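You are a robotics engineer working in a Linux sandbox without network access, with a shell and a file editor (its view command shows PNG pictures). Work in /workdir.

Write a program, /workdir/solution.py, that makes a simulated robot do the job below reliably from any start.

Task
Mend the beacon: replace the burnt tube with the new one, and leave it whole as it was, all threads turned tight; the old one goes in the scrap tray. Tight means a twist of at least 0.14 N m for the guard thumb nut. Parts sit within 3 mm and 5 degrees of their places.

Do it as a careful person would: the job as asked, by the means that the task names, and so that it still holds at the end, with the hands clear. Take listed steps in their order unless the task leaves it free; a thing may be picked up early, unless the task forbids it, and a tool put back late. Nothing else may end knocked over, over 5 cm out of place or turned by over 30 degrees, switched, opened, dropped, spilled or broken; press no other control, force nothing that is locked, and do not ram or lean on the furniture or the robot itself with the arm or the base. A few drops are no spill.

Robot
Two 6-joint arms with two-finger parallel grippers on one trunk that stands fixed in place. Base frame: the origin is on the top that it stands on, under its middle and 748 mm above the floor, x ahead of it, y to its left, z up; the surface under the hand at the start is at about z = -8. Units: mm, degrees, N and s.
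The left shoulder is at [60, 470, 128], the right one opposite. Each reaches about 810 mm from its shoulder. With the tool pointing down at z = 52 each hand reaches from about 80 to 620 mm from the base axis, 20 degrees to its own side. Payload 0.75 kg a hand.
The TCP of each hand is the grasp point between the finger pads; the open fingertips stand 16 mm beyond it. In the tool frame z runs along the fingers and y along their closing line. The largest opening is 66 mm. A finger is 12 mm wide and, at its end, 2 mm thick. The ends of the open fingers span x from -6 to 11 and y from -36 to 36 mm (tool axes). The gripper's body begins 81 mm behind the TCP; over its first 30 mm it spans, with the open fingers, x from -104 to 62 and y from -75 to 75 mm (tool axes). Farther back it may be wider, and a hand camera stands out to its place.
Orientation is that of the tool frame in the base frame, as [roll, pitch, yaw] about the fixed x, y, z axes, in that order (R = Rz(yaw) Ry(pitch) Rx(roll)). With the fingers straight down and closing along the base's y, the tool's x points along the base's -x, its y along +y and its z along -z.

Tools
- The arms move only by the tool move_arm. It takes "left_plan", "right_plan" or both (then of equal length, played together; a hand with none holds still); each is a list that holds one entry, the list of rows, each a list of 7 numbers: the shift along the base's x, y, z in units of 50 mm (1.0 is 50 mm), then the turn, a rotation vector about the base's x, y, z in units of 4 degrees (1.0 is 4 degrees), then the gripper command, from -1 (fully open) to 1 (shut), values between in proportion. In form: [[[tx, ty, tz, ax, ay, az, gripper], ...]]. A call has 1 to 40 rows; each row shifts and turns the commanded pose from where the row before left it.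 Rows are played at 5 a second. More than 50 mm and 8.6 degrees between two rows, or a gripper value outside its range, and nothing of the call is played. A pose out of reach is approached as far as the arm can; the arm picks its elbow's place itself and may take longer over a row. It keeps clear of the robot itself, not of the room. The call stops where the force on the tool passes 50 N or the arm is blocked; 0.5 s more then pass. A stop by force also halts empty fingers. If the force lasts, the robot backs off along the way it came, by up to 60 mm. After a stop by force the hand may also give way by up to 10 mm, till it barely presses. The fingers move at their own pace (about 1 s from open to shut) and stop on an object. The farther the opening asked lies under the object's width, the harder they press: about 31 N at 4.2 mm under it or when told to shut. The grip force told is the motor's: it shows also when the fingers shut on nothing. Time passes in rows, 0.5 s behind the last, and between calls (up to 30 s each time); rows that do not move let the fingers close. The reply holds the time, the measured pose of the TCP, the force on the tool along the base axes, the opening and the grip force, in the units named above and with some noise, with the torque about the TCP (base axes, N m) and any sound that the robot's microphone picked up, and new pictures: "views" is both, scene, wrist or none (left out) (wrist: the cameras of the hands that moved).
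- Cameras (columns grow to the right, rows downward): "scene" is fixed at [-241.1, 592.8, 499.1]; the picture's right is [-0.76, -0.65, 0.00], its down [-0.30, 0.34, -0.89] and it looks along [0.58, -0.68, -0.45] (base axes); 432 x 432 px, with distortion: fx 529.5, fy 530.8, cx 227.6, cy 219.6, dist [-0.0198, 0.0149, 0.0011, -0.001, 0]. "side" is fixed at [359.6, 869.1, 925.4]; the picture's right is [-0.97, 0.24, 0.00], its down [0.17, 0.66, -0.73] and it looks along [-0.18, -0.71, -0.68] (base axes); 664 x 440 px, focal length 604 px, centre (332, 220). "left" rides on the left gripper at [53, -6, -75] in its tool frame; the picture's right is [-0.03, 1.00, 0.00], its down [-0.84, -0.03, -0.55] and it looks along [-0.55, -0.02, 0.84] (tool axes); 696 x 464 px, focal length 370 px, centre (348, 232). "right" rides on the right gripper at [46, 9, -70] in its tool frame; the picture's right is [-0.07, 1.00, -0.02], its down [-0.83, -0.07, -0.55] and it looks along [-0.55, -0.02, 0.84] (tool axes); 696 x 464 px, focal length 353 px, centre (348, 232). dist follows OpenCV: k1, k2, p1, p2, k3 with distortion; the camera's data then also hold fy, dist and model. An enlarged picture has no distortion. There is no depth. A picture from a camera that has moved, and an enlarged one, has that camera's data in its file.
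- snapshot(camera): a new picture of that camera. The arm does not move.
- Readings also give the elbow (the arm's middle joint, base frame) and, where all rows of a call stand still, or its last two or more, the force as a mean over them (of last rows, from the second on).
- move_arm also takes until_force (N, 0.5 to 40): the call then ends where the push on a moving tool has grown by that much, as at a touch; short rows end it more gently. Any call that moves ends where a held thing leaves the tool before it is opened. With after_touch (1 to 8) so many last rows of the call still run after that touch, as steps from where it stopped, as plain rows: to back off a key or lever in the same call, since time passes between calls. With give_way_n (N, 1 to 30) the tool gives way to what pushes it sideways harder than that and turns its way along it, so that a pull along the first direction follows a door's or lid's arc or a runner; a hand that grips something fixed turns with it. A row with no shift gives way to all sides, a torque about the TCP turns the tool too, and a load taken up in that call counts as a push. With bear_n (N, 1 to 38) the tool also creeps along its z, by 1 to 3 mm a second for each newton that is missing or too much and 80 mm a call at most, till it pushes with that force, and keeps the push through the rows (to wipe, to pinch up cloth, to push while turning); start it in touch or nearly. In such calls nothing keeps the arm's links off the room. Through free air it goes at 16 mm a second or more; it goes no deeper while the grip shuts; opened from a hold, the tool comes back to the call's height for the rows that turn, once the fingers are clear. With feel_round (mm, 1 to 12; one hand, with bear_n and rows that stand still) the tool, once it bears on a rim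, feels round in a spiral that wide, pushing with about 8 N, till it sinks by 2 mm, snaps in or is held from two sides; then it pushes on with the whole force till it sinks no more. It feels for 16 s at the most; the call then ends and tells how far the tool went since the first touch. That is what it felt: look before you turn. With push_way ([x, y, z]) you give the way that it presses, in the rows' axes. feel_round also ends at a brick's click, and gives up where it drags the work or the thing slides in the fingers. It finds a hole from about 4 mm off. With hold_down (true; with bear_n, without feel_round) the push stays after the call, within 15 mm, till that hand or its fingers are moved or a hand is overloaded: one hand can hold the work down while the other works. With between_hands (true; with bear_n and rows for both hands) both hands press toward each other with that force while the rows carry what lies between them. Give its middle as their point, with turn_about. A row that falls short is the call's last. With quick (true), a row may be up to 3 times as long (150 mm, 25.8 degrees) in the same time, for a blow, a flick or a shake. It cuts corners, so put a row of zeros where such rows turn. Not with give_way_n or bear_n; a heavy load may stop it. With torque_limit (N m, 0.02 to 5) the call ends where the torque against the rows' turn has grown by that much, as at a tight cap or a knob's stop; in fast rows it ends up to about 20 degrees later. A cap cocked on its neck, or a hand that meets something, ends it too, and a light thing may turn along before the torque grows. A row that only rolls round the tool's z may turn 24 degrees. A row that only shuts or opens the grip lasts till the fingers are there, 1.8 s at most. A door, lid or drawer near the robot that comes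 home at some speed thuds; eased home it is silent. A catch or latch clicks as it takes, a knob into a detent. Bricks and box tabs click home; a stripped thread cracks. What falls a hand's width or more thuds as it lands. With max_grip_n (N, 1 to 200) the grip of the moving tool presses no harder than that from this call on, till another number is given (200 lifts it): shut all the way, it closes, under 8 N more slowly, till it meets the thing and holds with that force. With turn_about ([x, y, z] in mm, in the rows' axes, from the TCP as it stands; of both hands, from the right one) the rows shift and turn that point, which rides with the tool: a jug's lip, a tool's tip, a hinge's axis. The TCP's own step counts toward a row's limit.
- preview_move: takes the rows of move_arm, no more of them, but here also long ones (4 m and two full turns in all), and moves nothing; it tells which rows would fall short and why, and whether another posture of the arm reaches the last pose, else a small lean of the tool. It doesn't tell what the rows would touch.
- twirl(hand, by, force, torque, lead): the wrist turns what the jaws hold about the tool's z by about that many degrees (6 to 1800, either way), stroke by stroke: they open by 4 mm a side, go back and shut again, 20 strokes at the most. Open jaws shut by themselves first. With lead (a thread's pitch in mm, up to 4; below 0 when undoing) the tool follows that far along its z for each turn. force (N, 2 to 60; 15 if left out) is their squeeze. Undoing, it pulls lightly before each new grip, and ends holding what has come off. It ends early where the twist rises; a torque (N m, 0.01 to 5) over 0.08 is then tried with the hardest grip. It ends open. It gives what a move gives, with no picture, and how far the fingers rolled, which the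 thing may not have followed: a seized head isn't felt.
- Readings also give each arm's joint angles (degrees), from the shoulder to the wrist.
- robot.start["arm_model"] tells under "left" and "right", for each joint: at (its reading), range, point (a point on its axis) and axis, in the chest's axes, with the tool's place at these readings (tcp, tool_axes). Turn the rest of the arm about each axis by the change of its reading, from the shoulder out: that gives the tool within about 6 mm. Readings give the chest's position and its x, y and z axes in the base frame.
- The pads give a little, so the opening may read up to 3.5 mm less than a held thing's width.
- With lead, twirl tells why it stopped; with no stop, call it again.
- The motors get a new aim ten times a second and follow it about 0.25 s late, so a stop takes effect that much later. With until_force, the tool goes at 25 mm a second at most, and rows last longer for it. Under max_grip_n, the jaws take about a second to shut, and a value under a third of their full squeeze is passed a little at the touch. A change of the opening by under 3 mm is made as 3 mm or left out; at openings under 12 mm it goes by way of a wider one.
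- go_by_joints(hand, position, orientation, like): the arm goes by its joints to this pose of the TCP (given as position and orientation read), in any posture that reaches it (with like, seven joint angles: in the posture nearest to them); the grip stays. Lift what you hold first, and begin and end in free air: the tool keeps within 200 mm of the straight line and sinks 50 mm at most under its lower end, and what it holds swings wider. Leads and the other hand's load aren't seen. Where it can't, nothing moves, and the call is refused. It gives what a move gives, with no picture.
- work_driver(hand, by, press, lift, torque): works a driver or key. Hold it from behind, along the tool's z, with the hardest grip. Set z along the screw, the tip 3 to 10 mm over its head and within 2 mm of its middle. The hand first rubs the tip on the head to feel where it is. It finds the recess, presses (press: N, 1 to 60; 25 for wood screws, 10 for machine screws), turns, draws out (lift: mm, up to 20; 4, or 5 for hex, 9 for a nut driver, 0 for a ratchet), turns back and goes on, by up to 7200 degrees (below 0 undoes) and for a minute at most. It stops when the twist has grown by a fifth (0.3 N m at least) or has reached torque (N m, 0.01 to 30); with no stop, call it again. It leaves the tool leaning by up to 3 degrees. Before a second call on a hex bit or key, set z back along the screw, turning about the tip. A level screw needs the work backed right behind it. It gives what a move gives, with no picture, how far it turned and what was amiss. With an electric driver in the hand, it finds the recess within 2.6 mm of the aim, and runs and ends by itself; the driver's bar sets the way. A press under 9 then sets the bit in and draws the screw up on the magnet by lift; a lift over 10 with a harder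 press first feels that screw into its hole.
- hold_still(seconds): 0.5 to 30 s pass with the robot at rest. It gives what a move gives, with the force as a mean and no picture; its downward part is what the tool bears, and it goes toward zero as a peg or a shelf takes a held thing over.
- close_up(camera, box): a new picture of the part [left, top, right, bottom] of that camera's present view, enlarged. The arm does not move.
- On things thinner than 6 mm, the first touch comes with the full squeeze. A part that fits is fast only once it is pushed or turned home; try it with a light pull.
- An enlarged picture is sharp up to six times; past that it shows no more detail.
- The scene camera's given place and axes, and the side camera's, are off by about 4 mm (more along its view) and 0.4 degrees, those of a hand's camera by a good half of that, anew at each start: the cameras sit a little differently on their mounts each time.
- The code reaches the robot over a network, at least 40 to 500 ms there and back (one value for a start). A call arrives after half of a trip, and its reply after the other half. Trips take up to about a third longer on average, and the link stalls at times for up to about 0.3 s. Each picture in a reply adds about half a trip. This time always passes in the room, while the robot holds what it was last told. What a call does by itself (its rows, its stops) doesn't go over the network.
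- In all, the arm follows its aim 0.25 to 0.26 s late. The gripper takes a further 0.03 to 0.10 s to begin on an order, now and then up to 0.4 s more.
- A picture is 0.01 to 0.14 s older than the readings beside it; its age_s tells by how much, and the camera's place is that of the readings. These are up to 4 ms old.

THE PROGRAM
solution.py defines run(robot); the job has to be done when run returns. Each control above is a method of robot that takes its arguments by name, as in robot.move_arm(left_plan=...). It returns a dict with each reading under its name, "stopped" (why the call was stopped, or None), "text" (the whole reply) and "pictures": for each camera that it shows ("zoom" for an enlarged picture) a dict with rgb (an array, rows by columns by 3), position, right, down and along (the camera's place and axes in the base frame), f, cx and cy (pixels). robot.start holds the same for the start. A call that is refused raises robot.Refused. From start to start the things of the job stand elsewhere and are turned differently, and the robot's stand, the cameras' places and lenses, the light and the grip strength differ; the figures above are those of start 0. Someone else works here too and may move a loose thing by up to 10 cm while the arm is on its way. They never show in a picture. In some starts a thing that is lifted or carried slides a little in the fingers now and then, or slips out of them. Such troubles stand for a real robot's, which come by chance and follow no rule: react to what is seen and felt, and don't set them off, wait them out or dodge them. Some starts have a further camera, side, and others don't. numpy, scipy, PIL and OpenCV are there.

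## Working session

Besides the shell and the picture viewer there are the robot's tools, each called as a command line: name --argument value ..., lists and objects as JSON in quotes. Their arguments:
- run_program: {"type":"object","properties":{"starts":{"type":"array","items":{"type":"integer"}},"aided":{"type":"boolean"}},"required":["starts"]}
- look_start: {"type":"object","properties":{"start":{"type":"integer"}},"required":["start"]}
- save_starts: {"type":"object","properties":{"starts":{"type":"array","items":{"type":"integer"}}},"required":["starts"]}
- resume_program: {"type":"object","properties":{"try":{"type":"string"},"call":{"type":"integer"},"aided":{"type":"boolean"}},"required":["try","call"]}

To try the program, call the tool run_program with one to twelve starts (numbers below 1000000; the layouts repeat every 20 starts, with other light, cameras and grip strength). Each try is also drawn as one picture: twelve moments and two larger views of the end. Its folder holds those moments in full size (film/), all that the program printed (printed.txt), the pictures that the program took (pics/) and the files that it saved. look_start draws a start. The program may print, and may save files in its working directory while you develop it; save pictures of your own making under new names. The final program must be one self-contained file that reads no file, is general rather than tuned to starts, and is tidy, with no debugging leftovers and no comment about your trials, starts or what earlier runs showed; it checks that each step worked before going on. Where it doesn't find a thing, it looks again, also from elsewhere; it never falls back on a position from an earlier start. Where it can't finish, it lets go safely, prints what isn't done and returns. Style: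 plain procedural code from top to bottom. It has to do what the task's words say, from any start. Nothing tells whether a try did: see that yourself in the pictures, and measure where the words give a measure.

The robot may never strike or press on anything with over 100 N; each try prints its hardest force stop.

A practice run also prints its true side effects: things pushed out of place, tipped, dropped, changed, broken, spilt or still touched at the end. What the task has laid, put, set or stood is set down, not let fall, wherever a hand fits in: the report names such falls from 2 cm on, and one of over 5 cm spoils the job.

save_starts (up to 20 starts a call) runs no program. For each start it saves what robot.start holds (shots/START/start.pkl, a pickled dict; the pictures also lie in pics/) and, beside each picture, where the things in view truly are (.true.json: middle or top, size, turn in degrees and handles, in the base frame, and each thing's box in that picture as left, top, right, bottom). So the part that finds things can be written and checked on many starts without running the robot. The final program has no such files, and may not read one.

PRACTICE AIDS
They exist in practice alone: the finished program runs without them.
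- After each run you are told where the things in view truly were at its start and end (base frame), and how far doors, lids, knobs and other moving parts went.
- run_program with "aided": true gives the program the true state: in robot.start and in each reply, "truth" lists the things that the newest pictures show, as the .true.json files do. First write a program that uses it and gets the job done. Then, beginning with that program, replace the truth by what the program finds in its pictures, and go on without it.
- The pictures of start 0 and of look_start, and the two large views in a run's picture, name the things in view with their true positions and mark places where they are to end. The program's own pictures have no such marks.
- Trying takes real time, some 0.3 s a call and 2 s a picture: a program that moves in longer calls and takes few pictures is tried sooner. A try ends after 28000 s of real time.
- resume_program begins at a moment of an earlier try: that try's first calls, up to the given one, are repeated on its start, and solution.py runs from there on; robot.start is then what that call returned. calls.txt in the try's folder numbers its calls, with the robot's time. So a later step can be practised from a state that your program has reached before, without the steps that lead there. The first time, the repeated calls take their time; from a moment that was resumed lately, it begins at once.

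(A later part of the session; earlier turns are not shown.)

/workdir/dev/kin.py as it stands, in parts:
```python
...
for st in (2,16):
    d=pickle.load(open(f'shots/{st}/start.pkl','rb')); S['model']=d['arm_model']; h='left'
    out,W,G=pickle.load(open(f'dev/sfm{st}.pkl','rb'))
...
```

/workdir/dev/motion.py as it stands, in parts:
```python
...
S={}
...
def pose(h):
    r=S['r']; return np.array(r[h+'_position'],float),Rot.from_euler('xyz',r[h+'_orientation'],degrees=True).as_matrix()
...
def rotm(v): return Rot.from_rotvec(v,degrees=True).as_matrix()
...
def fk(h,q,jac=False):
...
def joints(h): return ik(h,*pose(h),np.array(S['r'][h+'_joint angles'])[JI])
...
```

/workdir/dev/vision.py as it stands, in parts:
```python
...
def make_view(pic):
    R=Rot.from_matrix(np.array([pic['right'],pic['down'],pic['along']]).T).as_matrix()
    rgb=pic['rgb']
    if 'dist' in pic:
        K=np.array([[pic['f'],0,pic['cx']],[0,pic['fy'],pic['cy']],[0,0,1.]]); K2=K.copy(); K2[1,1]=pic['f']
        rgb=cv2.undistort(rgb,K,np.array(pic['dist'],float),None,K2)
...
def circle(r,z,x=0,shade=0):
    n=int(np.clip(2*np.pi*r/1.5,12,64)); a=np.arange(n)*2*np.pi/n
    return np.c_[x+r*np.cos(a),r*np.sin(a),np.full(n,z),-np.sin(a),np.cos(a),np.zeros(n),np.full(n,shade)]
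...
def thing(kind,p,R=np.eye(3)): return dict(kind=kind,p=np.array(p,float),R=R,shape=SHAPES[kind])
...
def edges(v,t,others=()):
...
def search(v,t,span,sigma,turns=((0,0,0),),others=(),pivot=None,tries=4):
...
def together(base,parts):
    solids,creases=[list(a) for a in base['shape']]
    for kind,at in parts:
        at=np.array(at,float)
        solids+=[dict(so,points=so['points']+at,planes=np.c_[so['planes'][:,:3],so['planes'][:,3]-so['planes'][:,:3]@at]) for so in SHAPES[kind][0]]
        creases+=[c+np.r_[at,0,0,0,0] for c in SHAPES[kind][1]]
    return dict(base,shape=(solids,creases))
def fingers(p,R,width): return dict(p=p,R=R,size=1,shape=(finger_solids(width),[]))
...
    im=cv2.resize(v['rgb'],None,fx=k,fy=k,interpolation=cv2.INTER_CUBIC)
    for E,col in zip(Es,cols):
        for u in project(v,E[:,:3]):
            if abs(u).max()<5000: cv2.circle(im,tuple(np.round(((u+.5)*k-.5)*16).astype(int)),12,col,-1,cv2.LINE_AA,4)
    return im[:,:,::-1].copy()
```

```bash
cd /workdir; cat dev/vision.py; cat dev/ex16.py
```

```text
from scipy.spatial import ConvexHull
def unit(v): return v/np.maximum(1e-9,np.linalg.norm(v,axis=-1,keepdims=True))
def make_view(pic):
    R=Rot.from_matrix(np.array([pic['right'],pic['down'],pic['along']]).T).as_matrix()
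    rgb=pic['rgb']
    if 'dist' in pic:
        K=np.array([[pic['f'],0,pic['cx']],[0,pic['fy'],pic['cy']],[0,0,1.]]); K2=K.copy(); K2[1,1]=pic['f']
        rgb=cv2.undistort(rgb,K,np.array(pic['dist'],float),None,K2)
    return dict(rgb=rgb,img=cv2.GaussianBlur(rgb.astype(np.float32),(0,0),0.8),C=np.array(pic['position'],float),R=R,f=pic['f'],c=np.array([pic['cx'],pic['cy']])-0.5)
def project(v,P):
    Q=(P-v['C'])@v['R']
    return Q[...,:2]/np.maximum(Q[...,2:],1)*v['f']+v['c']
def ray(v,u):
    u=(np.asarray(u,float)-v['c'])/v['f']
    return unit(np.concatenate([u,np.ones_like(u[...,:1])],-1)@v['R'].T)
def on_plane(v,u,z):
    d=ray(v,u); return v['C']+d*(z-v['C'][2])/d[...,2:]
def sample(img,u):
    u=np.asarray(u,np.float32); flat=u.reshape(-1,2); n=len(flat)
    flat=np.concatenate([flat,np.zeros((-n%1024+1024*(n==0),2),np.float32)]).reshape(-1,1024,2)
    out=cv2.remap(img,flat,None,cv2.INTER_LINEAR,borderMode=cv2.BORDER_REPLICATE)
    return out.reshape((-1,)+img.shape[2:])[:n].reshape(u.shape[:-1]+img.shape[2:])
def in_view(v,u):
    H,W=v['rgb'].shape[:2]; x,y=u[...,0],u[...,1]
    return (x>2)&(x<W-3)&(y>2)&(y<H-3)

def circle(r,z,x=0,shade=0):
    n=int(np.clip(2*np.pi*r/1.5,12,64)); a=np.arange(n)*2*np.pi/n
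    return np.c_[x+r*np.cos(a),r*np.sin(a),np.full(n,z),-np.sin(a),np.cos(a),np.zeros(n),np.full(n,shade)]
def outline(corners,step=1.5,shade=0):
    P=np.array(corners,float); P=np.vstack([P,P[:1]]); D=np.diff(P,axis=0); cum=np.r_[0,np.cumsum(np.linalg.norm(D,axis=1))]
    t=np.arange(step/2,cum[-1],step); i=np.searchsorted(cum,t)-1; T=unit(D[i])
    return np.c_[P[i]+T*(t-cum[i])[:,None],T,np.full(len(t),shade)]
def solid(points,shade=0,step=1.5,seen=True,opaque=True):
    points=np.array(points,float)
    return dict(points=points,planes=np.unique(ConvexHull(points).equations.round(3),axis=0),shade=shade,step=step,seen=seen,opaque=opaque)
def turned(profile,x=0,y=0,**k):
    a=np.radians(np.arange(0,360,10))
    return solid(np.vstack([np.c_[x+r*np.cos(a),y+r*np.sin(a),0*a+z] for r,z in profile]),**k)
def slab(L,W,H,r):
    ball=unit(np.array([[np.cos(a)*np.cos(b),np.sin(a)*np.cos(b),np.sin(b)] for a in np.radians([1,30,60,89]) for b in np.radians([1,22,45,67,89])]))*r
    return solid(np.vstack([(ball+[L-r,W-r,H/2-r])*[i,j,k]-[0,0,H/2] for i in(1,-1) for j in(1,-1) for k in(1,-1)]),step=2.5)
GEO=dict(L=79.4,W=50.4,H=31,r=4,sr=2.9,st=1.8,sz=23,br=7.7,bz=5,ri=34.2,ro=36.6,rz=3.4,ay0=39.5,ay1=45.5,ax=3.5,
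 fr=19.9,fz=3.1,tr=11.6,tz=18.6,gb=19.6,gr=20.1,gz=11.4,gi=12.3,gt=14.6,lr=23.1,lz=55,lt=19.5,lh=59.5,df=33.1,dz=4,dr=27.1,d1=60,d2r=22.5,d2=68,d3r=8,d3=73,
 nr=10.3,nz=4,nh=13.5,ni=3.1,go=38.7,gn=28.5,gh=3.2,tw=9.3,tl=71.5,hr=3.4,kr=11.4,k0=74,k1=91.5)
def make_shapes(g):
    g=type('g',(),g); tab=np.sqrt(g.go**2-g.tw**2)
    rim=circle(g.go,g.gh); tabs=outline([[g.tl,g.tw,g.gh],[-g.tl,g.tw,g.gh],[-g.tl,-g.tw,g.gh],[g.tl,-g.tw,g.gh]],2)
    return {
    'base':([slab(g.L,g.W,g.H,g.r)]+[turned([(g.sr,g.bz),(g.sr,g.sz-1.3),(g.st,g.sz)],x,shade=1) for x in(60,-60)]+[turned([(g.br,0),(g.br,g.bz)],x,shade=-1) for x in(60,-60)],
        [circle(g.ri,g.rz,shade=-1),outline([[0,-g.ay0,0],[-g.ax,-g.ay1,0],[g.ax,-g.ay1,0]],1,shade=1)]),
    'tube':([turned([(g.fr,0),(g.fr,g.fz)]),turned([(g.tr,g.fz),(g.tr,g.tz-.8),(g.tr-.8,g.tz)]),turned([(5,19),(9.5,26),(9.5,47),(3,50)],seen=False)],[circle(g.tr-.4,g.tz-.4)]),
    'ring':([turned([(g.gb,0),(g.gr,g.gz),(g.gi,g.gt)])],[circle(g.gr,g.gz),circle(g.gi,g.gt)]),
    'lens':([turned([(g.lr-.4,0),(g.lr,5),(g.lr,g.lz),(g.lt,g.lh)])],[]),
    'dome':([turned([(g.df,g.dz-.1),(g.df,g.dz)]),turned([(g.dr,g.dz),(g.dr,g.d1),(g.d2r,g.d2),(g.d3r,g.d3)])],[]),
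    'guard':([turned([(g.kr,g.k0),(g.kr,g.k1-1),(g.kr-1,g.k1)])],[rim[abs(rim[:,1])>g.tw],tabs[abs(tabs[:,0])>tab],circle(g.gn,g.gh),circle(g.hr,g.gh,60),circle(g.hr,g.gh,-60)]),
    'nut':([turned([(g.nr,g.nz),(g.nr,g.nh)],step=1)],[circle(g.nr,g.nh),circle(g.ni,g.nh,shade=-1)]),
    }
SHAPES=make_shapes(GEO)
FING=np.array([-1,9,1.5,-20.5,19,4,21.,0])
def finger_solids(width,F=None):
    a,b,t,a2,b2,i2,o2,w0=FING if F is None else F
    tip=[[x,y,16] for x in(a,b) for y in(0,t)]; mid=[[x,y,-30] for x in(a2,b2) for y in(i2,o2)]; root=[[x,y,z] for x in(-29,29) for y in(5,28) for z in(-40,-60)]
    return [solid((np.array(P)+[0,width/2+w0,0])*[1,side,1],shade=-1,seen=seen) for side in(1,-1) for P,seen in((tip+mid,True),(mid+root,False))]
def thing(kind,p,R=np.eye(3)): return dict(kind=kind,p=np.array(p,float),R=R,shape=SHAPES[kind])
def size(t): return t.get('size',S['scale'])
def to_local(t,P): return (P-t['p'])@t['R']/size(t)
def to_world(t,P): return t['p']+np.asarray(P)@t['R'].T*size(t)
def behind(solids,P,C,grow):
    hid=np.zeros(len(P),bool)
    for so in solids:
        N=so['planes']; a=P@N[:,:3].T+N[:,3]-grow; b=N[:,:3]@C+N[:,3]-grow
        t=a/np.where(abs(a-b)<1e-9,1e-9,a-b)
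        hid|=(np.where(a>b,t,0).max(1).clip(0)<np.where(a<=b,t,1).min(1).clip(None,1))
    return hid
def edges(v,t,others=()):
    solids,creases=t['shape']; C=to_local(t,v['C']); out=list(creases)
    for so in solids:
        if so['seen']:
            w=unit(so['points'].mean(0)-C); a=unit(np.cross(w,[.6,.1,.2])); Q=(so['points']-C)@np.array([a,np.cross(w,a),w]).T
            hull=cv2.convexHull((Q[:,:2]/np.maximum(Q[:,2:],1)*1000).astype(np.float32),clockwise=True,returnPoints=False)[:,0]
            out.append(outline(so['points'][hull],so['step'],so['shade']))
    E=np.vstack(out); E=E[~behind(solids,E[:,:3],C,-.3)]
    E=np.c_[to_world(t,E[:,:3]),E[:,3:6]@t['R'].T,E[:,6]]
    for o in others:
        E=E[~behind(o['shape'][0],to_local(o,E[:,:3]),to_local(o,v['C']),.7)]
    return E
def edge_pixels(v,E):
    u=project(v,E[...,:3]); t=unit(project(v,E[...,:3]+.2*E[...,3:6])-u)
    return u,np.stack([-t[...,1],t[...,0]],-1)
def match_edges(v,E,reach):
    u,n=edge_pixels(v,E); keep=in_view(v,u); E,u,n=E[keep],u[keep],n[keep]
    s=np.arange(-reach-1.5,reach+1.6,.5); t=np.stack([n[:,1],-n[:,0]],-1)
    prof=sum(sample(v['img'],u[:,None]+k*t[:,None]+s[None,:,None]*n[:,None]) for k in(-1.5,0,1.5))/3
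    step=prof[:,2:]-prof[:,:-2]; g=np.linalg.norm(step,axis=-1); s=s[1:-1]
    peak=(g[:,1:-1]>=g[:,:-2])&(g[:,1:-1]>g[:,2:])&(step[:,1:-1].sum(-1)*E[:,6:]<=0)
    val=peak*np.sqrt(np.clip(g[:,1:-1]-3,0,40))*np.exp(-(s[1:-1]/reach)**2)
    j=val.argmax(1)+1; i=np.arange(len(u)); a,b,c=g[i,j-1],g[i,j],g[i,j+1]; found=val[i,j-1]>0
    d=s[j]+.25*(a-c)/np.minimum(a-2*b+c,-1e-6)*found
    return E[:,:3],u,n,d,np.clip((b-3)/6,0,1)*found
def robust_step(J,d,w,spread,x,sigma):
    dx=0*x
    for _ in range(4):
        k=w/(1+((d-J@dx)/spread)**2)**2/spread**2*.3
        dx=np.linalg.solve(J.T@(J*k[:,None])+np.diag(1/sigma**2),J.T@(k*d)-x/sigma**2)
    return dx
def moved(t,x,pivot=None):
    pivot=t['p'] if pivot is None else pivot; Q=rotm(x[3:6])
    return dict(t,p=pivot+Q@(t['p']-pivot)+x[:3],R=Q@t['R'])
def fit(views,t,sigma,others=(),pivot=None,x=np.zeros(6),reaches=(6,4,3,2,2)):
    sigma=np.maximum(np.array(sigma,float),1e-3); pivot=t['p'] if pivot is None else pivot; x=np.array(x,float)
    for reach in reaches:
        now=moved(t,x,pivot); J,D,W=[],[],[]
        for v in views:
            P,u,n,d,w=match_edges(v,edges(v,now,[*others,*v.get('fingers',[])]),reach)
            Q=(P-v['C'])@v['R']; g=(np.c_[n,-(n*Q[:,:2]).sum(1)/Q[:,2]]*v['f']/Q[:,2:])@v['R'].T
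            J.append(np.c_[g,np.radians(np.cross(P-pivot-x[:3],g))]); D.append(d); W.append(w)
        J,D,W=np.vstack(J),np.concatenate(D),np.concatenate(W)
        dx=robust_step(J,D,W,reach/2,x,sigma); x+=dx
    return dict(moved(t,x,pivot),match=(W*(abs(D-J@dx)<1)).sum()/max(len(W),40),x=x,count=len(W))
def edge_field(v):
    if 'field' not in v:
        gx,gy=cv2.Sobel(v['img'],-1,1,0)/8,cv2.Sobel(v['img'],-1,0,1)/8
        xx,xy,yy=(gx*gx).sum(2),(gx*gy).sum(2),(gy*gy).sum(2)
        v['field']=cv2.GaussianBlur(np.dstack([xx-yy,2*xy])/(xx+yy+30)[...,None],(0,0),1.5)
    return v['field']
def search(v,t,span,sigma,turns=((0,0,0),),others=(),pivot=None,tries=4):
    pivot=t['p'] if pivot is None else pivot
    step=3*np.linalg.norm(t['p']-v['C'])/v['f']; found=[]
    shifts=np.stack(np.meshgrid(*[np.arange(-int(a/step),int(a/step)+1)*step for a in span]),-1).reshape(-1,3)
    for turn in turns:
        E=edges(v,moved(t,np.r_[0,0,0,turn],pivot),others); E=E[::max(1,len(E)//90)]
        n=edge_pixels(v,E)[1]; u=project(v,E[None,:,:3]+shifts[:,None])
        score=((sample(edge_field(v),u)*np.c_[n[:,0]**2-n[:,1]**2,2*n[:,0]*n[:,1]]).sum(-1)*in_view(v,u)).sum(1)/max(len(E),1)
        for _ in range(tries):
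            i=score.argmax(); found.append((score[i],np.r_[shifts[i],turn])); score[np.linalg.norm(shifts-shifts[i],axis=1)<2.5*step]=-1
    found.sort(key=lambda f:-f[0])
    return max((fit([v],t,sigma,others,pivot,x) for sc,x in found[:tries] if sc>=min(found[0][0],.7*found[0][0])),key=lambda t:t['match'])
def together(base,parts):
    solids,creases=[list(a) for a in base['shape']]
    for kind,at in parts:
        at=np.array(at,float)
        solids+=[dict(so,points=so['points']+at,planes=np.c_[so['planes'][:,:3],so['planes'][:,3]-so['planes'][:,:3]@at]) for so in SHAPES[kind][0]]
        creases+=[c+np.r_[at,0,0,0,0] for c in SHAPES[kind][1]]
    return dict(base,shape=(solids,creases))
def fingers(p,R,width): return dict(p=p,R=R,size=1,shape=(finger_solids(width),[]))
def draw(v,Es,k=2,cols=((0,255,0),(255,0,255),(0,255,255))*4):
    im=cv2.resize(v['rgb'],None,fx=k,fy=k,interpolation=cv2.INTER_CUBIC)
    for E,col in zip(Es,cols):
        for u in project(v,E[:,:3]):
            if abs(u).max()<5000: cv2.circle(im,tuple(np.round(((u+.5)*k-.5)*16).astype(int)),12,col,-1,cv2.LINE_AA,4)
    return im[:,:,::-1].copy()
OFF=np.array([-0.01,-0.21,0.18,0.82,1.74,-0.17]); SH=np.array([-8.1,-1.4,-0.9]); h='left'; s=156/160
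BP=np.array([218,113,-3+34*s])+SH; BY=-48
def B(x,y,z): return BP+rotm([0,0,BY])@np.array([x,y,z])*s
def rd(p,R): return fk(h,ik(h,np.array(p,float),R,joints(h))-OFF)
def tpose(): return fk(h,joints(h)+OFF)
def go(p,R,**k): return goto(h,*rd(p,R),**k)
def sv(p,R,**k): return servo(h,*rd(p,R),**k)
def descend(p,R,step=5,**k):
    p=np.array(p,float)
    for i in range(30):
        z=tpose()[0][2]
        if z<p[2]+.7: break
        r=go([p[0],p[1],max(p[2],z-step)],R,**k)
        if r['stopped']: break
    print('desc',tpose()[0]-p,r['stopped'])
def tr(*names):
    r=call('snapshot',camera='scene')
    for t in r['truth']:
        if not names or any(n in t['name'] for n in names): print('   ',t['name'],t.get('centre'),t['size'],t['yaw'],t.get('tilt'),t.get('foot_top_z'))
def extra(r): print('   >',[l for l in r['text'].split('\n') if not l.startswith(('left_','right_','chest','t:','left joints','right joints'))])
def rollrows(a,g,n=3,dz=0):
    z=pose(h)[1][:,2]
    return [[0,0,dz/n/50,*(z*a/n/4),g]]*n
def strokes(n,a,dz=0):
    op=1-27/33
    for i in range(n):
        r=play_rows(h,(rollrows(a,1,2,dz)+[[0]*6+[1]]+rollrows(-a,op,2)+[[0]*6+[op]])*6)
def vert(dz,**k):
    p,R=tpose(); return go(p+[0,0,dz],R,**k)
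def szoom(p,half=50,cam='scene'):
    v=make_view(snap(cam)); u=project(v,np.array(p)-SH); return zoom(cam,[u[0]-half,u[1]-half,u[0]+half,u[1]+half])
```

```bash
cd /workdir; ls runs/014_start16 runs/014_start16/pics runs/015_start16 runs/013_start16/pics runs/008_start16/pics| head -120; cat dev/tile.py dev/rect.py dev/fing.py; SC=1 python dev/tile.py dev/t.png 2 start0/pics/000_scene.png start0/pics/000_side.png start0/pics/000_left.png start0/pics/000_right.png
```

```text
runs/008_start16/pics:
000_left.json
000_left.png
000_right.json
000_right.png
000_scene.json
000_scene.png
000_side.json
000_side.png
012_left.json
012_left.png
017_left.json
017_left.png
025_left.json
025_left.png
031_left.json
031_left.png
042_left.json
042_left.png
052_left.json
052_left.png
060_left.json
060_left.png
065_left.json
065_left.png
076_left.json
076_left.png
086_left.json
086_left.png
097_left.json
097_left.png
107_left.json
107_left.png
111_left.json
111_left.png
117_left.json
117_left.png
127_left.json
127_left.png
135_left.json
135_left.png
146_left.json
146_left.png
151_left.json
151_left.png
155_left.json
155_left.png
165_left.json
165_left.png
174_left.json
174_left.png
184_left.json
184_left.png
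194_left.json
194_left.png
204_left.json
204_left.png
214_left.json
214_left.png
224_left.json
224_left.png

runs/013_start16/pics:
067_scene.json
067_scene.png
071_left.json
071_left.png
073_left.json
073_left.png
083_left.json
083_left.png
086_left.json
086_left.png
088_scene.json
088_scene.png
093_left.json
093_left.png
098_left.json
098_left.png
104_scene.json
104_scene.png
108_scene.json
108_scene.png
112_scene.json
112_scene.png
116_scene.json
116_scene.png
120_scene.json
120_scene.png
123_left.json
123_left.png
125_left.json
125_left.png
133_left.json
133_left.png
137_left.json
137_left.png
139_scene.json
139_scene.png
142_left.json
142_left.png
152_left.json
152_left.png
154_left.json
154_left.png
157_scene.json
157_scene.png
168_left.json
168_left.png
169_scene.json
169_scene.png

runs/014_start16:
calls.txt
film
film.png
log.pkl
pics
printed.txt
solution.py
import sys,cv2,numpy as np
out=sys.argv[1]; n=int(sys.argv[2]); fs=sys.argv[3:]
import os
sc=float(os.environ.get('SC',1))
ims=[cv2.imread(f) for f in fs]
ims=[cv2.resize(i,None,fx=sc,fy=sc,interpolation=cv2.INTER_AREA) for i in ims]
h=max(i.shape[0] for i in ims); w=max(i.shape[1] for i in ims)
rows=(len(ims)+n-1)//n
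m=np.zeros((rows*h,n*w,3),np.uint8)
for k,(i,f) in enumerate(zip(ims,fs)):
    cv2.putText(i,os.path.basename(f)[:-4],(3,14),0,0.45,(0,255,255),1)
    m[k//n*h:k//n*h+i.shape[0],k%n*w:k%n*w+i.shape[1]]=i
cv2.imwrite(out,m)
def rect(v,o,ex,ey,xr,yr,k=5,grid=10):
    xs=np.arange(xr[0],xr[1],1/k); ys=np.arange(yr[0],yr[1],np.sign(yr[1]-yr[0])/k)
    P=o+xs[None,:,None]*ex+ys[:,None,None]*ey
    im=cv2.remap(v['rgb'],project(v,P).astype(np.float32),None,cv2.INTER_CUBIC)[:,:,::-1].copy(); g=im.copy()
    for x in range(-300,300,grid):
        if xr[0]<=x<xr[1]: i=int((x-xr[0])*k); g[:,i]=(0,255,0) if x else (0,0,255); cv2.putText(g,str(x),(i+1,10),0,.35,(0,255,255))
    for y in range(-300,300,grid):
        i=int((y-yr[0])*np.sign(yr[1]-yr[0])*k)
        if 0<=i<len(g): g[i]=(0,255,0) if y else (0,0,255); cv2.putText(g,str(y),(1,i-1),0,.35,(0,255,255))
    return cv2.addWeighted(im,.5,g,.5,0)
for f in 'motion vision'.split(): exec(open(f'dev/{f}.py').read())
np.set_printoptions(precision=2); S['scale']=1
V=[]
def add(r,pic,h,key):
    S['r']=r; p,R=pose(h); v=make_view(pic); v['C']=R.T@(v['C']-p); v['R']=R.T@v['R']; v['w']=r[h+'_width']; v['key']=key; V.append(v)
for s in range(21):
    d=pickle.load(open(f'shots/{s}/start.pkl','rb'))
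    for h in('left','right'): add(d,d['pictures'][h],h,(s,h))
for run,st,sl in (('005',16,slice(0,4)),('010',16,slice(0,1)),('008',2,slice(0,4)),('008',16,slice(0,4))):
    for l in [l for l in pickle.load(open(f'runs/{run}_start{st}/log.pkl','rb')) if 'left' in l[3] and 'rgb' in l[3]['left']][sl]: add(l[2],l[3]['left'],'left',(st,'left'))
def ft(v,F,x=np.zeros(3)): return dict(p=np.array(x,float),R=np.eye(3),size=1,shape=(finger_solids(v['w'],F),[]))
F=FING.copy()
X=[fit([v],ft(v,F),[3,3,3,0,0,0],reaches=(14,10,6,4,3,2))['p'] for v in V]
def lines(F,w):
    a,b,t,a2,b2,i2,o2,w0=F; out=[]
    for sd in(1,-1):
        for p,q,n in (([b,t,16],[b2,o2,-30],30),([a,0,16],[b,0,16],10),([a,0,16],[a2,i2,-30],30)):
            p=(np.array(p)+[0,w/2+w0,0])*[1,sd,1]; q=(np.array(q)+[0,w/2+w0,0])*[1,sd,1]; tt=np.linspace(.08,.85,n)[:,None]
            out.append(np.c_[p+(q-p)*tt,np.tile(unit(q-p),(n,1)),np.zeros(n)])
    return np.vstack(out)
N=len(V); x=np.r_[np.ravel(X),np.zeros(8),np.zeros(3*N)]; sig=np.r_[[2.2]*(3*N),[2,2,.3,2,2,1,2,1],[.25]*(3*N)]
def pts(x,i):
    E=lines(FING+x[3*N:3*N+8],V[i]['w']); C=V[i]['C']; E[:,:3]=(E[:,:3]+x[3*i:3*i+3]-C)@rotm(x[3*N+8+3*i:][:3]).T+C; return E
for reach in (10,8,5,3,2,2):
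    J=[];D=[];W=[]
    for i,v in enumerate(V):
        E=pts(x,i); k=in_view(v,project(v,E[:,:3])); P,u,n,d,w=match_edges(v,E[k],reach); j=np.zeros((len(d),len(x)))
        for c in [*range(3*i,3*i+3),*range(3*N,3*N+8),*range(3*N+8+3*i,3*N+11+3*i)]:
            y=x.copy(); y[c]+=.01; j[:,c]=((project(v,pts(y,i)[k,:3])-u)*n).sum(1)/.01
        J.append(j);D.append(d);W.append(w)
    J,D,W=np.vstack(J),np.concatenate(D),np.concatenate(W); x+=robust_step(J,D,W,reach/3,x,sig)
    print(FING+x[3*N:3*N+8],np.median(abs(D)))
X=-x[:3*N].reshape(-1,3); print(X[:42].mean(0),X[:42].std(0),x[3*N+8:].reshape(-1,3).std(0))
for v,a,b in zip(V,X,-x[3*N+8:].reshape(-1,3)):
    if v['key'] in((16,'left'),(2,'left')): print(v['key'],v['w'],v['C'],a,v['R'].T@b)
```

View /workdir/dev/t.png

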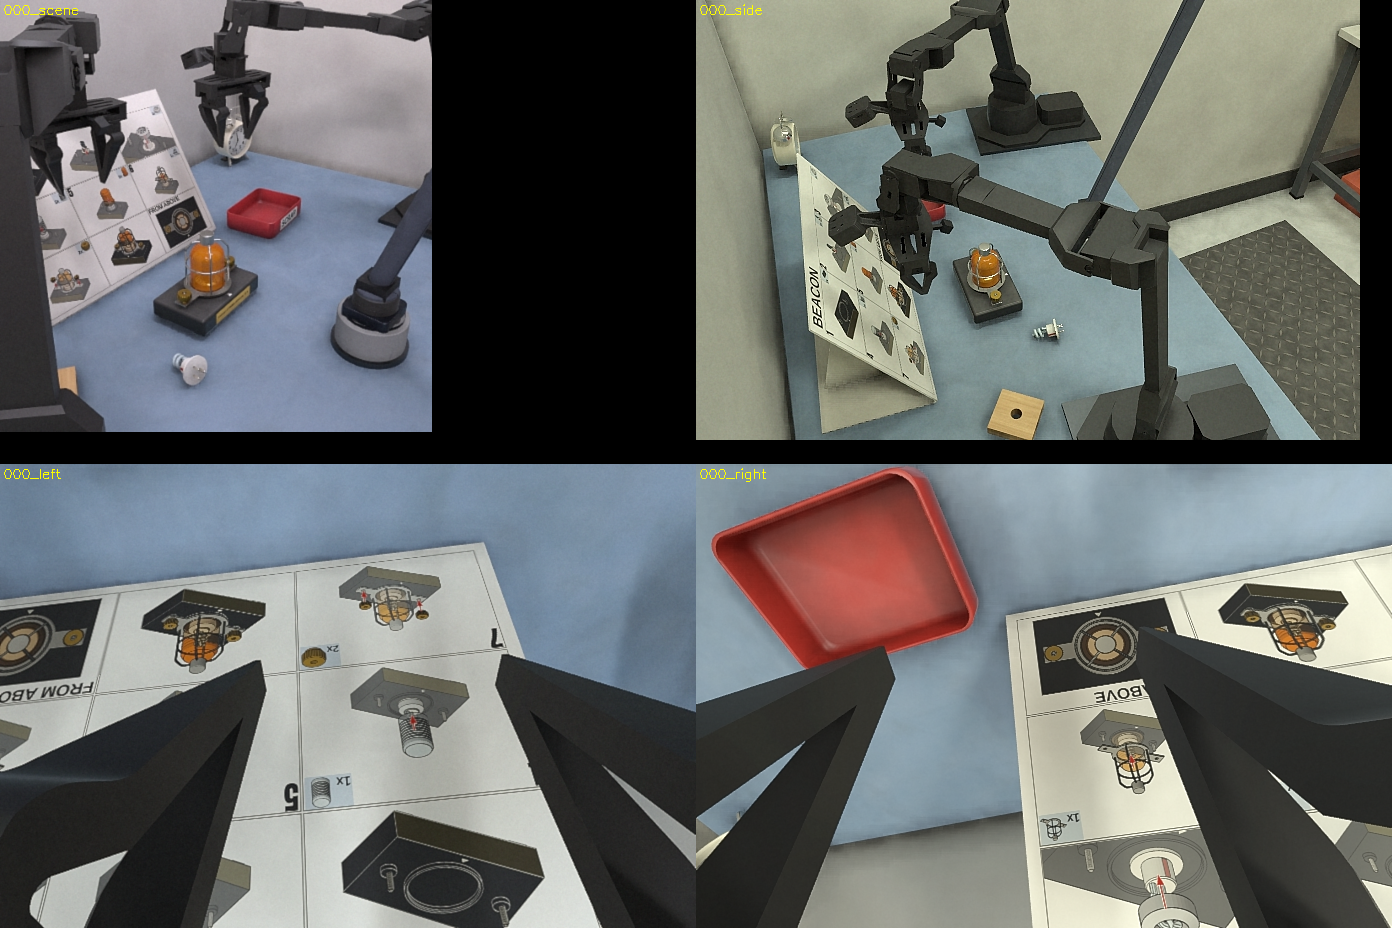

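```bash
cd /workdir; ls runs/014_start16/pics/*.png | tr '\n' ' '; SC=0.5 python dev/tile.py dev/t.png 4 $(ls runs/014_start16/pics/*_left.png); cat runs/014_start16/solution.py | sed -n '/^def run/,$p'
```

```text
runs/014_start16/pics/172_scene.png runs/014_start16/pics/174_left.png runs/014_start16/pics/175_scene.png runs/014_start16/pics/176_zoom.png runs/014_start16/pics/179_left.png runs/014_start16/pics/191_left.png runs/014_start16/pics/193_left.png runs/014_start16/pics/195_left.png runs/014_start16/pics/198_left.png runs/014_start16/pics/199_scene.png runs/014_start16/pics/209_left.png runs/014_start16/pics/210_scene.png runs/014_start16/pics/213_left.png runs/014_start16/pics/214_scene.png runs/014_start16/pics/215_zoom.png runs/014_start16/pics/218_left.png runs/014_start16/pics/232_left.png runs/014_start16/pics/234_left.png runs/014_start16/pics/236_left.png runs/014_start16/pics/239_left.png runs/014_start16/pics/240_scene.png runs/014_start16/pics/249_left.png runs/014_start16/pics/250_scene.png runs/014_start16/pics/253_left.png runs/014_start16/pics/254_scene.png runs/014_start16/pics/255_zoom.png runs/014_start16/pics/258_left.png runs/014_start16/pics/274_left.png runs/014_start16/pics/276_left.png runs/014_start16/pics/278_left.png runs/014_start16/pics/281_left.png runs/014_start16/pics/282_scene.png runs/014_start16/pics/292_left.png runs/014_start16/pics/293_scene.png runs/014_start16/pics/296_left.png runs/014_start16/pics/297_scene.png runs/014_start16/pics/298_zoom.png def run(robot):
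    init(robot)
    T=-3.9; R=down(BY-90); tip=R@[3,0,16]
    seen={'beacon base','new tube','wire guard','guard thumb nut','scrap','scrap tray','leaflet','spare tube holder','fuse bin','alarm clock'}
    go([213,115,200],R)
    for xy,depth in (([300,205],26),([145,320],22),([130,30],10)):
        snap(h); ts=[t for t in S['r']['truth'] if t['name'] not in seen]; print(ts)
        szoom(B(0,0,30),36); 
        t=max(ts,key=lambda t:t['size'][0]); seen.add(t['name']); c=np.array(t['centre'])+SH; top=t['foot_top_z'][1]+SH[2]; hh=t['size'][2]
        grip(h,min(66,t['size'][0]+14)); go(np.r_[c[:2],135]-tip,R); snap(h)
        descend(np.r_[c[:2],top-depth]-tip,R); snap(h); grip(h,0,max_grip_n=15); show(h,t['name']); snap(h); vert(12,step=3); show(h); snap(h); vert(75); show(h); snap(h); tr(t['name'],'base')
        go(np.r_[xy,tpose()[0][2]],R); go(np.r_[xy,T+hh-depth+40],R); descend(np.r_[xy,T+hh-depth+16],R); show(h); grip(h,min(66,t['size'][0]+14)); vert(60); snap(h); tr(t['name']); vert(80)
        go([213,115,180],R)
    snap(h); print([t for t in S['r']['truth'] if t['name'] not in seen]); szoom(B(0,0,30),36)
    save()
```

View /workdir/dev/t.png

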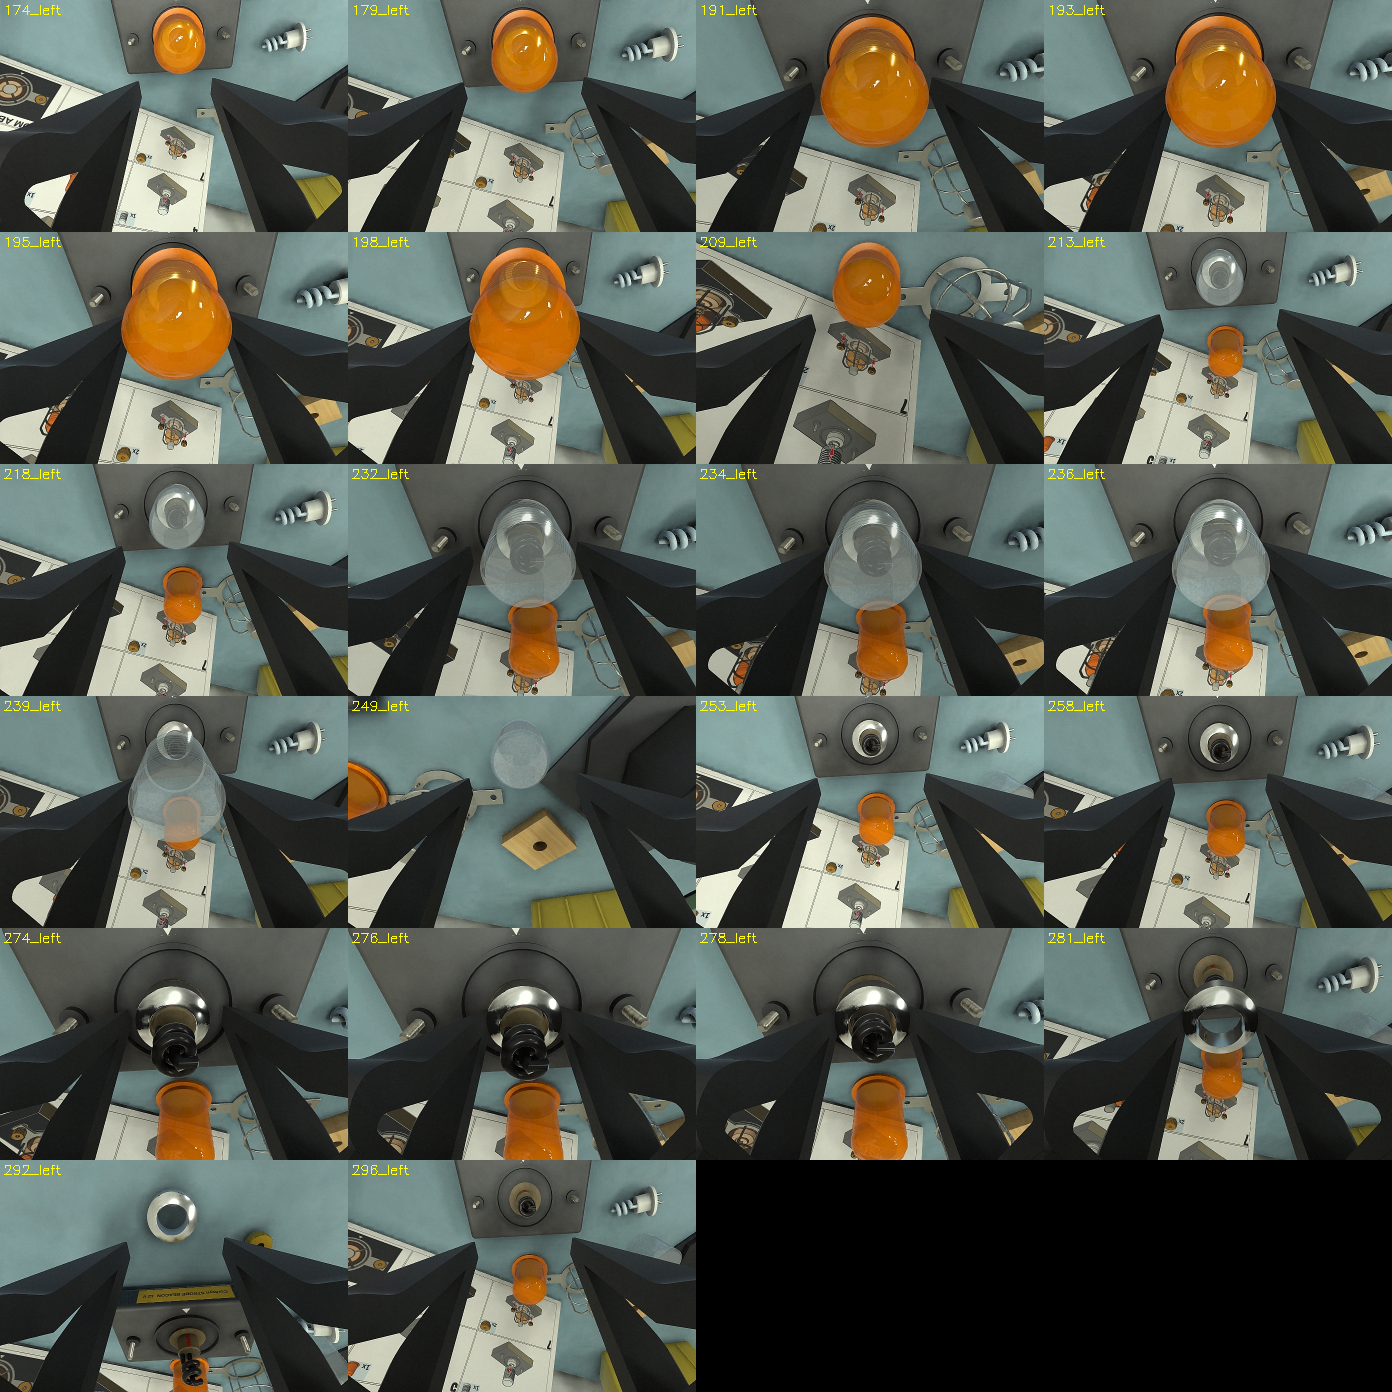

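```bash
cd /workdir; sed -i 's/^FING=.*/FING=np.array([-1.7,8.35,1.66,-17.5,17.7,4.19,21.3,0.25])/' dev/vision.py
cat > dev/t1.py <<'E'
for f in 'motion vision'.split(): exec(open(f'dev/{f}.py').read())
import time
np.set_printoptions(precision=2)
S['scale']=.975; S['model']=pickle.load(open('shots/16/start.pkl','rb'))['arm_model']
OFF=np.array([-0.01,-0.21,0.18,0.82,1.74,-0.17]); SH=np.array([-8.1,-1.4,-0.9]); MNT=np.array([1.3,1.4,1.5])
def views(run):
    V=[]
    for l in pickle.load(open(f'runs/{run}/log.pkl','rb')):
        if 'left' in l[3] and 'rgb' in l[3]['left']:
            S['r']=l[2]; p,R=pose('left'); v=make_view(l[3]['left']); c=R.T@(v['C']-p)+MNT; Q=R.T@v['R']
            p,R=fk('left',joints('left')+OFF); v['C']=p+R@c; v['R']=R@Q; v['fingers']=[fingers(p,R,l[2]['left_width'])]; v['tool']=(p,R); v['truth']=l[2].get('truth'); V.append(v)
    return V
def tile(ims,n,f='dev/t.png'):
    ims=list(ims)+[0*ims[0]]*(-len(ims)%n); cv2.imwrite(f,np.vstack([np.hstack(ims[i:i+n]) for i in range(0,len(ims),n)]))
if __name__=='__main__':
    V=views('014_start16'); ims=[]
    b=thing('base',np.array([218,117,31])+SH,rotm([0,0,-47]))
    for i,parts in ((1,[('dome',[0,0,0])]),(8,[('lens',[0,0,0])]),(16,[('tube',[0,0,0]),('ring',[0,0,3.1])]),(20,[('tube',[0,0,0])]),(21,[('tube',[0,0,0])]),(9,[('lens',[0,0,0])])):
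        v=V[i]; t=together(b,parts); t0=time.time(); t=search(v,t,[15,15,0],[5,5,2,1,1,3],others=v['fingers']); print(i,t['x'],t['match'],t['count'],time.time()-t0)
        ims.append(draw(v,[edges(v,t,v['fingers']),edges(v,v['fingers'][0])],2)[:,300:1100][(328 if i==20 else 0):][:600])
    tile(ims,2)
E
python dev/t1.py
```

```text
1 [ 0.42 -0.29  0.1  -0.49 -0.19  0.07] 0.7626904 536 0.05435347557067871
8 [ 0.49 -0.62  0.65 -0.5   0.3   0.15] 0.81906044 463 0.04933905601501465
16 [ 1.05 -0.59  0.39 -0.09  0.51  0.43] 0.6672886 433 0.06766891479492188
20 [ 0.89  1.2   0.01 -0.65  0.17 -0.02] 0.76523286 517 0.08300590515136719
21 [-0.19 -0.06  0.38 -0.51 -0.14  0.08] 0.8393608 494 0.0521693229675293
9 [ 0.49 -0.4   0.13 -0.2  -0.05  0.2 ] 0.7661241 417 0.05057668685913086
```

View /workdir/dev/t.png

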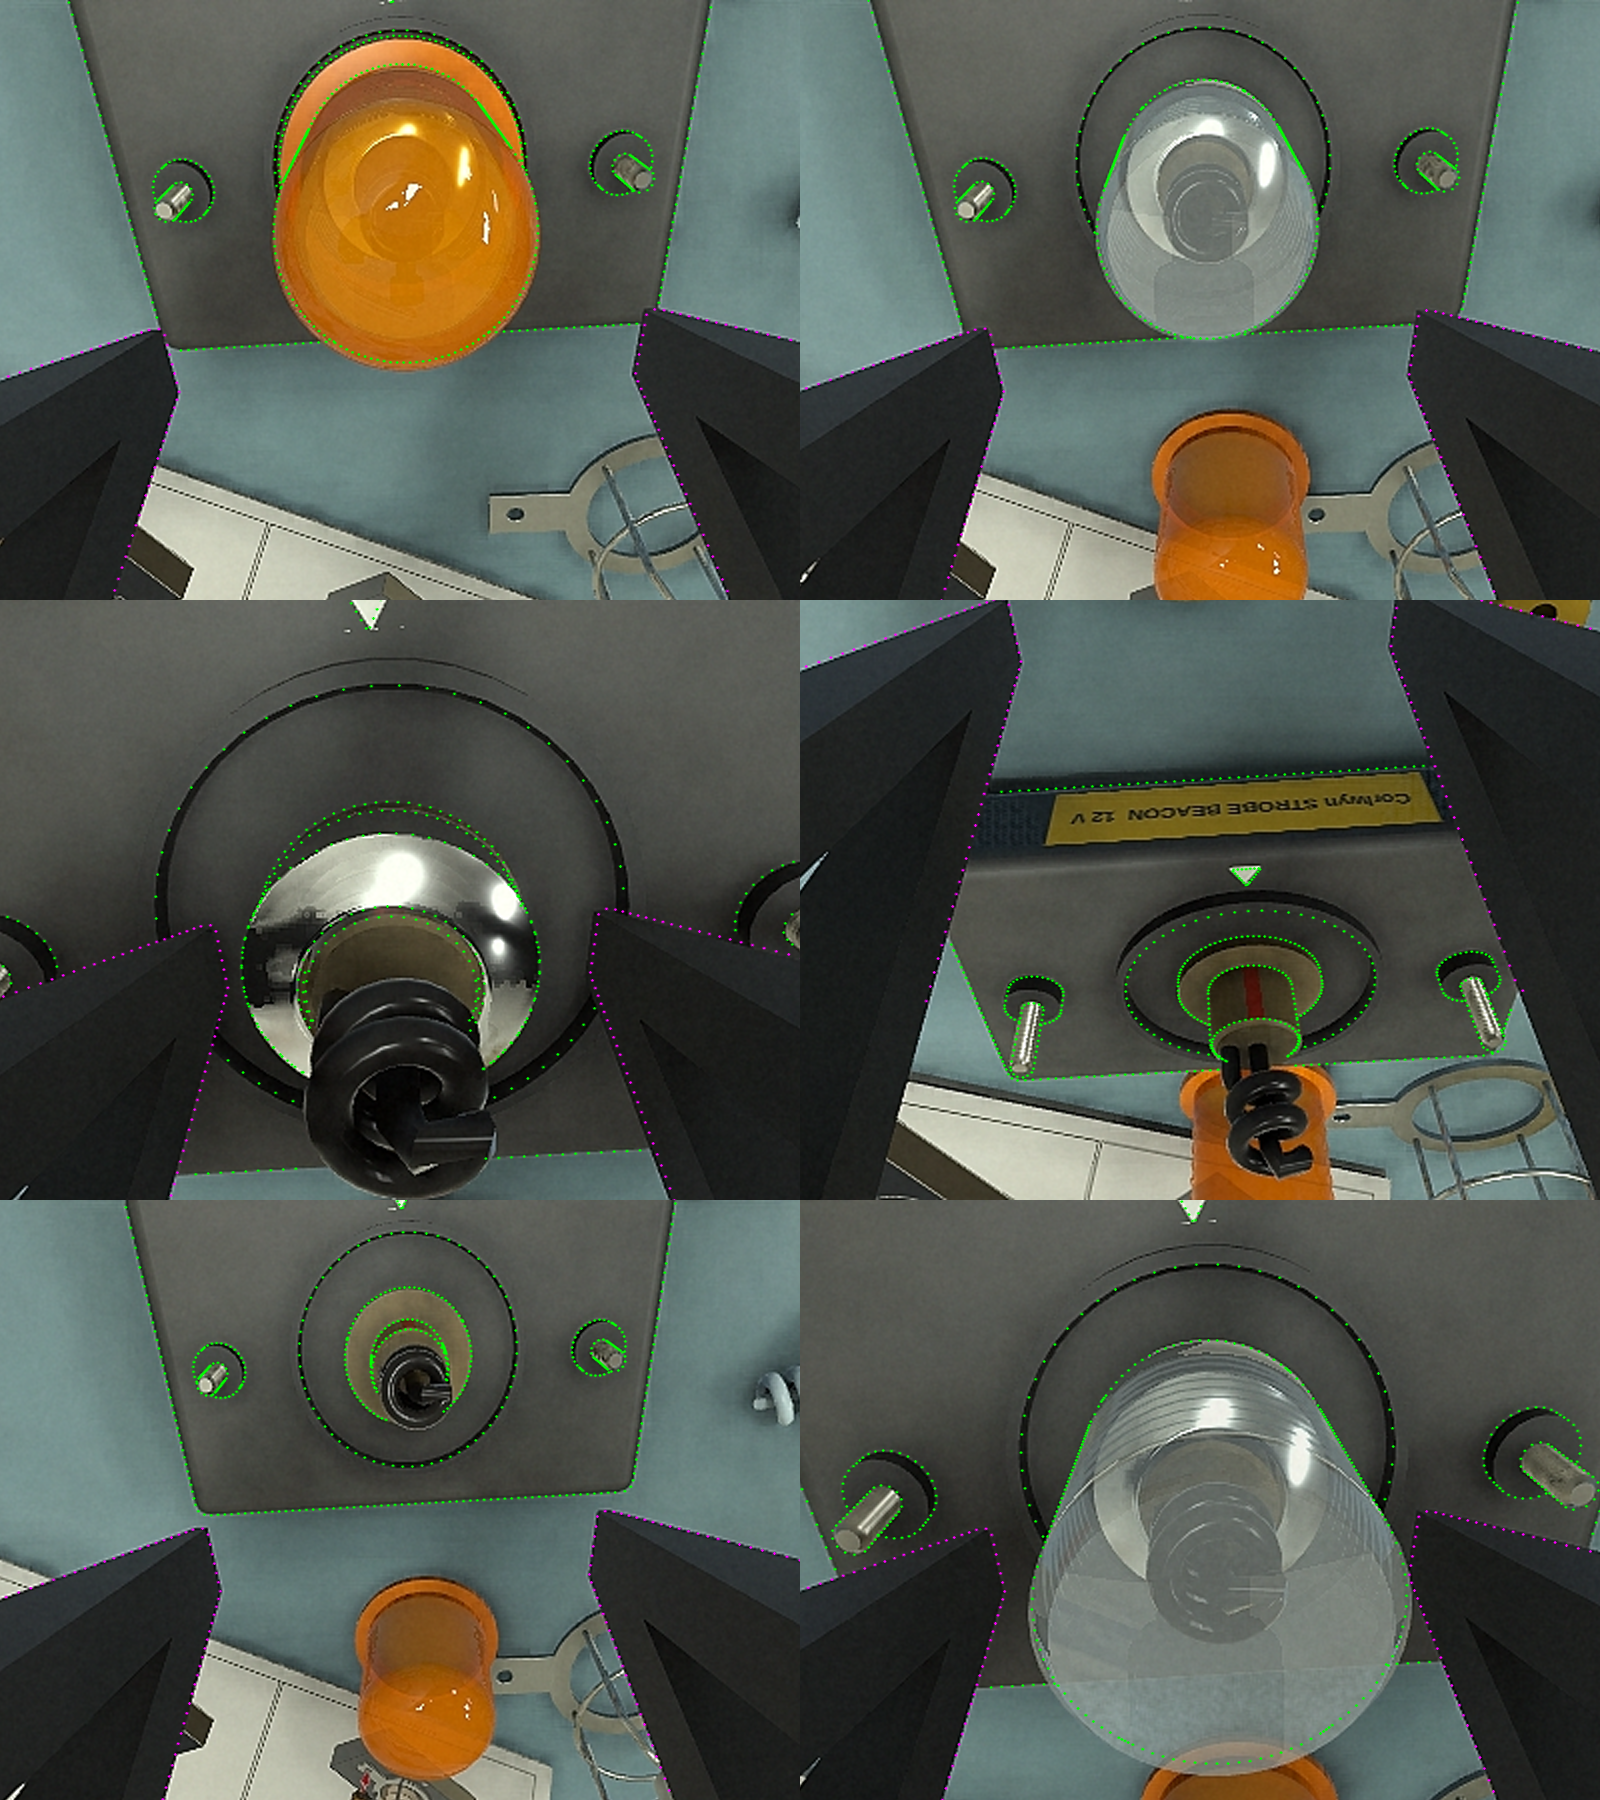

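```bash
cd /workdir; cat > dev/lay.py <<'E'
import json,glob,numpy as np,cv2
def truths(s):
    T={}
    for f in glob.glob(f'shots/{s}/pics/*.true.json'):
        d=json.load(open(f)); d=d if isinstance(d,list) else d['things']
        for t in d: T[t['name']]=t
    return T
if __name__=='__main__':
  ims=[]
  for s in range(1,20):
    T=truths(s)
    if s==3:
        for t in T.values(): print(t)
    k=.33; im=np.full((300,400,3),255,np.uint8); P=lambda p:(int(200-p[1]*k),int(250-p[0]*k))
    for y in(470,-470): cv2.circle(im,P([60,y]),int(100*k),(0,0,0),1); cv2.circle(im,P([60,y]),int(590*k),(200,200,200),1)
    cv2.circle(im,P([0,0]),int(55*k),(0,0,0),1)
    for n,t in T.items():
        c=t.get('centre') or t.get('top'); 
        if c is None: continue
        a=np.radians(t.get('yaw') or 0); R=np.array([[np.cos(a),-np.sin(a)],[np.sin(a),np.cos(a)]])
        pts=np.array([P(np.array(c[:2])+R@(np.array(t['size'][:2])/2*q)) for q in([1,1],[1,-1],[-1,-1],[-1,1])])
        col={'beacon base':(0,140,255),'new tube':(255,0,0),'scrap tray':(0,0,255),'spare tube holder':(0,150,0)}.get(n,(90,90,90))
        cv2.polylines(im,[pts],True,col,1)
    cv2.putText(im,str(s),(5,20),0,.6,(0,0,0)); im[-1]=0; im[:,-1]=0; ims.append(im)
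    b=T['beacon base']['centre']; print(s,b,T['beacon base']['yaw'],'dl %.0f dr %.0f'%(np.hypot(b[0]-60,b[1]-470),np.hypot(b[0]-60,b[1]+470)))
  ims.append(ims[0]*0); cv2.imwrite('dev/t.png',np.vstack([np.hstack(ims[i:i+4]) for i in range(0,20,4)]))
E
python dev/lay.py
```

```text
1 [228.0, -30.0, 27.0] -59.0 dl 527 dr 471
2 [157.0, 206.0, 25.0] -96.0 dl 281 dr 683
{'name': 'beacon base', 'centre': [241.0, 7.0, 22.0], 'size': [159.0, 101.0, 56.0], 'yaw': -76.0, 'tilt': 0, 'foot_top_z': [-6.0, 50.0], 'box': [113, 0, 305, 41]}
{'name': 'new tube', 'centre': [166.0, 282.0, 9.0], 'size': [39.0, 39.0, 62.0], 'yaw': -135.0, 'tilt': 103, 'foot_top_z': [-20.0, 39.0]}
{'name': 'amber dome', 'centre': [241.0, 7.0, 66.0], 'size': [63.0, 63.0, 74.0], 'yaw': -76.0, 'tilt': 0, 'foot_top_z': [29.0, 103.0]}
{'name': 'wire guard', 'centre': [241.0, 7.0, 79.0], 'size': [142.0, 76.0, 92.0], 'yaw': -76.0, 'tilt': 0, 'foot_top_z': [33.0, 126.0]}
{'name': 'guard thumb nut', 'centre': [255.0, -51.0, 44.0], 'size': [21.0, 21.0, 13.0], 'yaw': -10.0, 'tilt': 0, 'foot_top_z': [37.0, 51.0]}
{'name': 'scrap', 'top': [284.0, -259.0, -2.0], 'size': [138.0, 101.0], 'yaw': -95.0}
{'name': 'leaflet', 'centre': [469.0, 81.0, 121.0], 'size': [401.0, 184.0, 254.0], 'yaw': -99.0, 'tilt': 0, 'foot_top_z': [-6.0, 248.0], 'box': [0, 93, 620, 464]}
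{'name': 'scrap tray', 'centre': [284.0, -259.0, 13.0], 'size': [144.0, 107.0, 37.0], 'yaw': -95.0, 'tilt': 0, 'foot_top_z': [-6.0, 31.0]}
{'name': 'spare tube holder', 'centre': [304.0, 351.0, 33.0], 'size': [77.0, 77.0, 19.0], 'yaw': -93.0, 'tilt': 90, 'foot_top_z': [-6.0, 71.0], 'box': [641, 35, 696, 72]}
3 [241.0, 7.0, 22.0] -76.0 dl 497 dr 510
4 [151.0, 179.0, 25.0] -29.0 dl 305 dr 655
5 [249.0, 62.0, 20.0] -127.0 dl 450 dr 565
6 [175.0, 117.0, 25.0] -92.0 dl 371 dr 598
7 [150.0, 5.0, 24.0] -89.0 dl 474 dr 483
8 [245.0, 81.0, 18.0] -133.0 dl 431 dr 581
9 [133.0, 111.0, 25.0] -99.0 dl 366 dr 586
10 [287.0, 93.0, 27.0] -120.0 dl 440 dr 607
11 [186.0, 166.0, 24.0] -29.0 dl 329 dr 648
12 [226.0, 201.0, 22.0] -91.0 dl 316 dr 691
13 [201.0, 54.0, 25.0] -129.0 dl 439 dr 543
14 [298.0, 183.0, 24.0] -96.0 dl 373 dr 695
15 [161.0, 46.0, 24.0] -65.0 dl 436 dr 526
16 [218.0, 113.0, 24.0] -48.0 dl 390 dr 604
17 [252.0, -43.0, 23.0] -84.0 dl 548 dr 468
18 [208.0, 59.0, 23.0] -45.0 dl 437 dr 549
19 [207.0, 67.0, 26.0] -116.0 dl 429 dr 557
```

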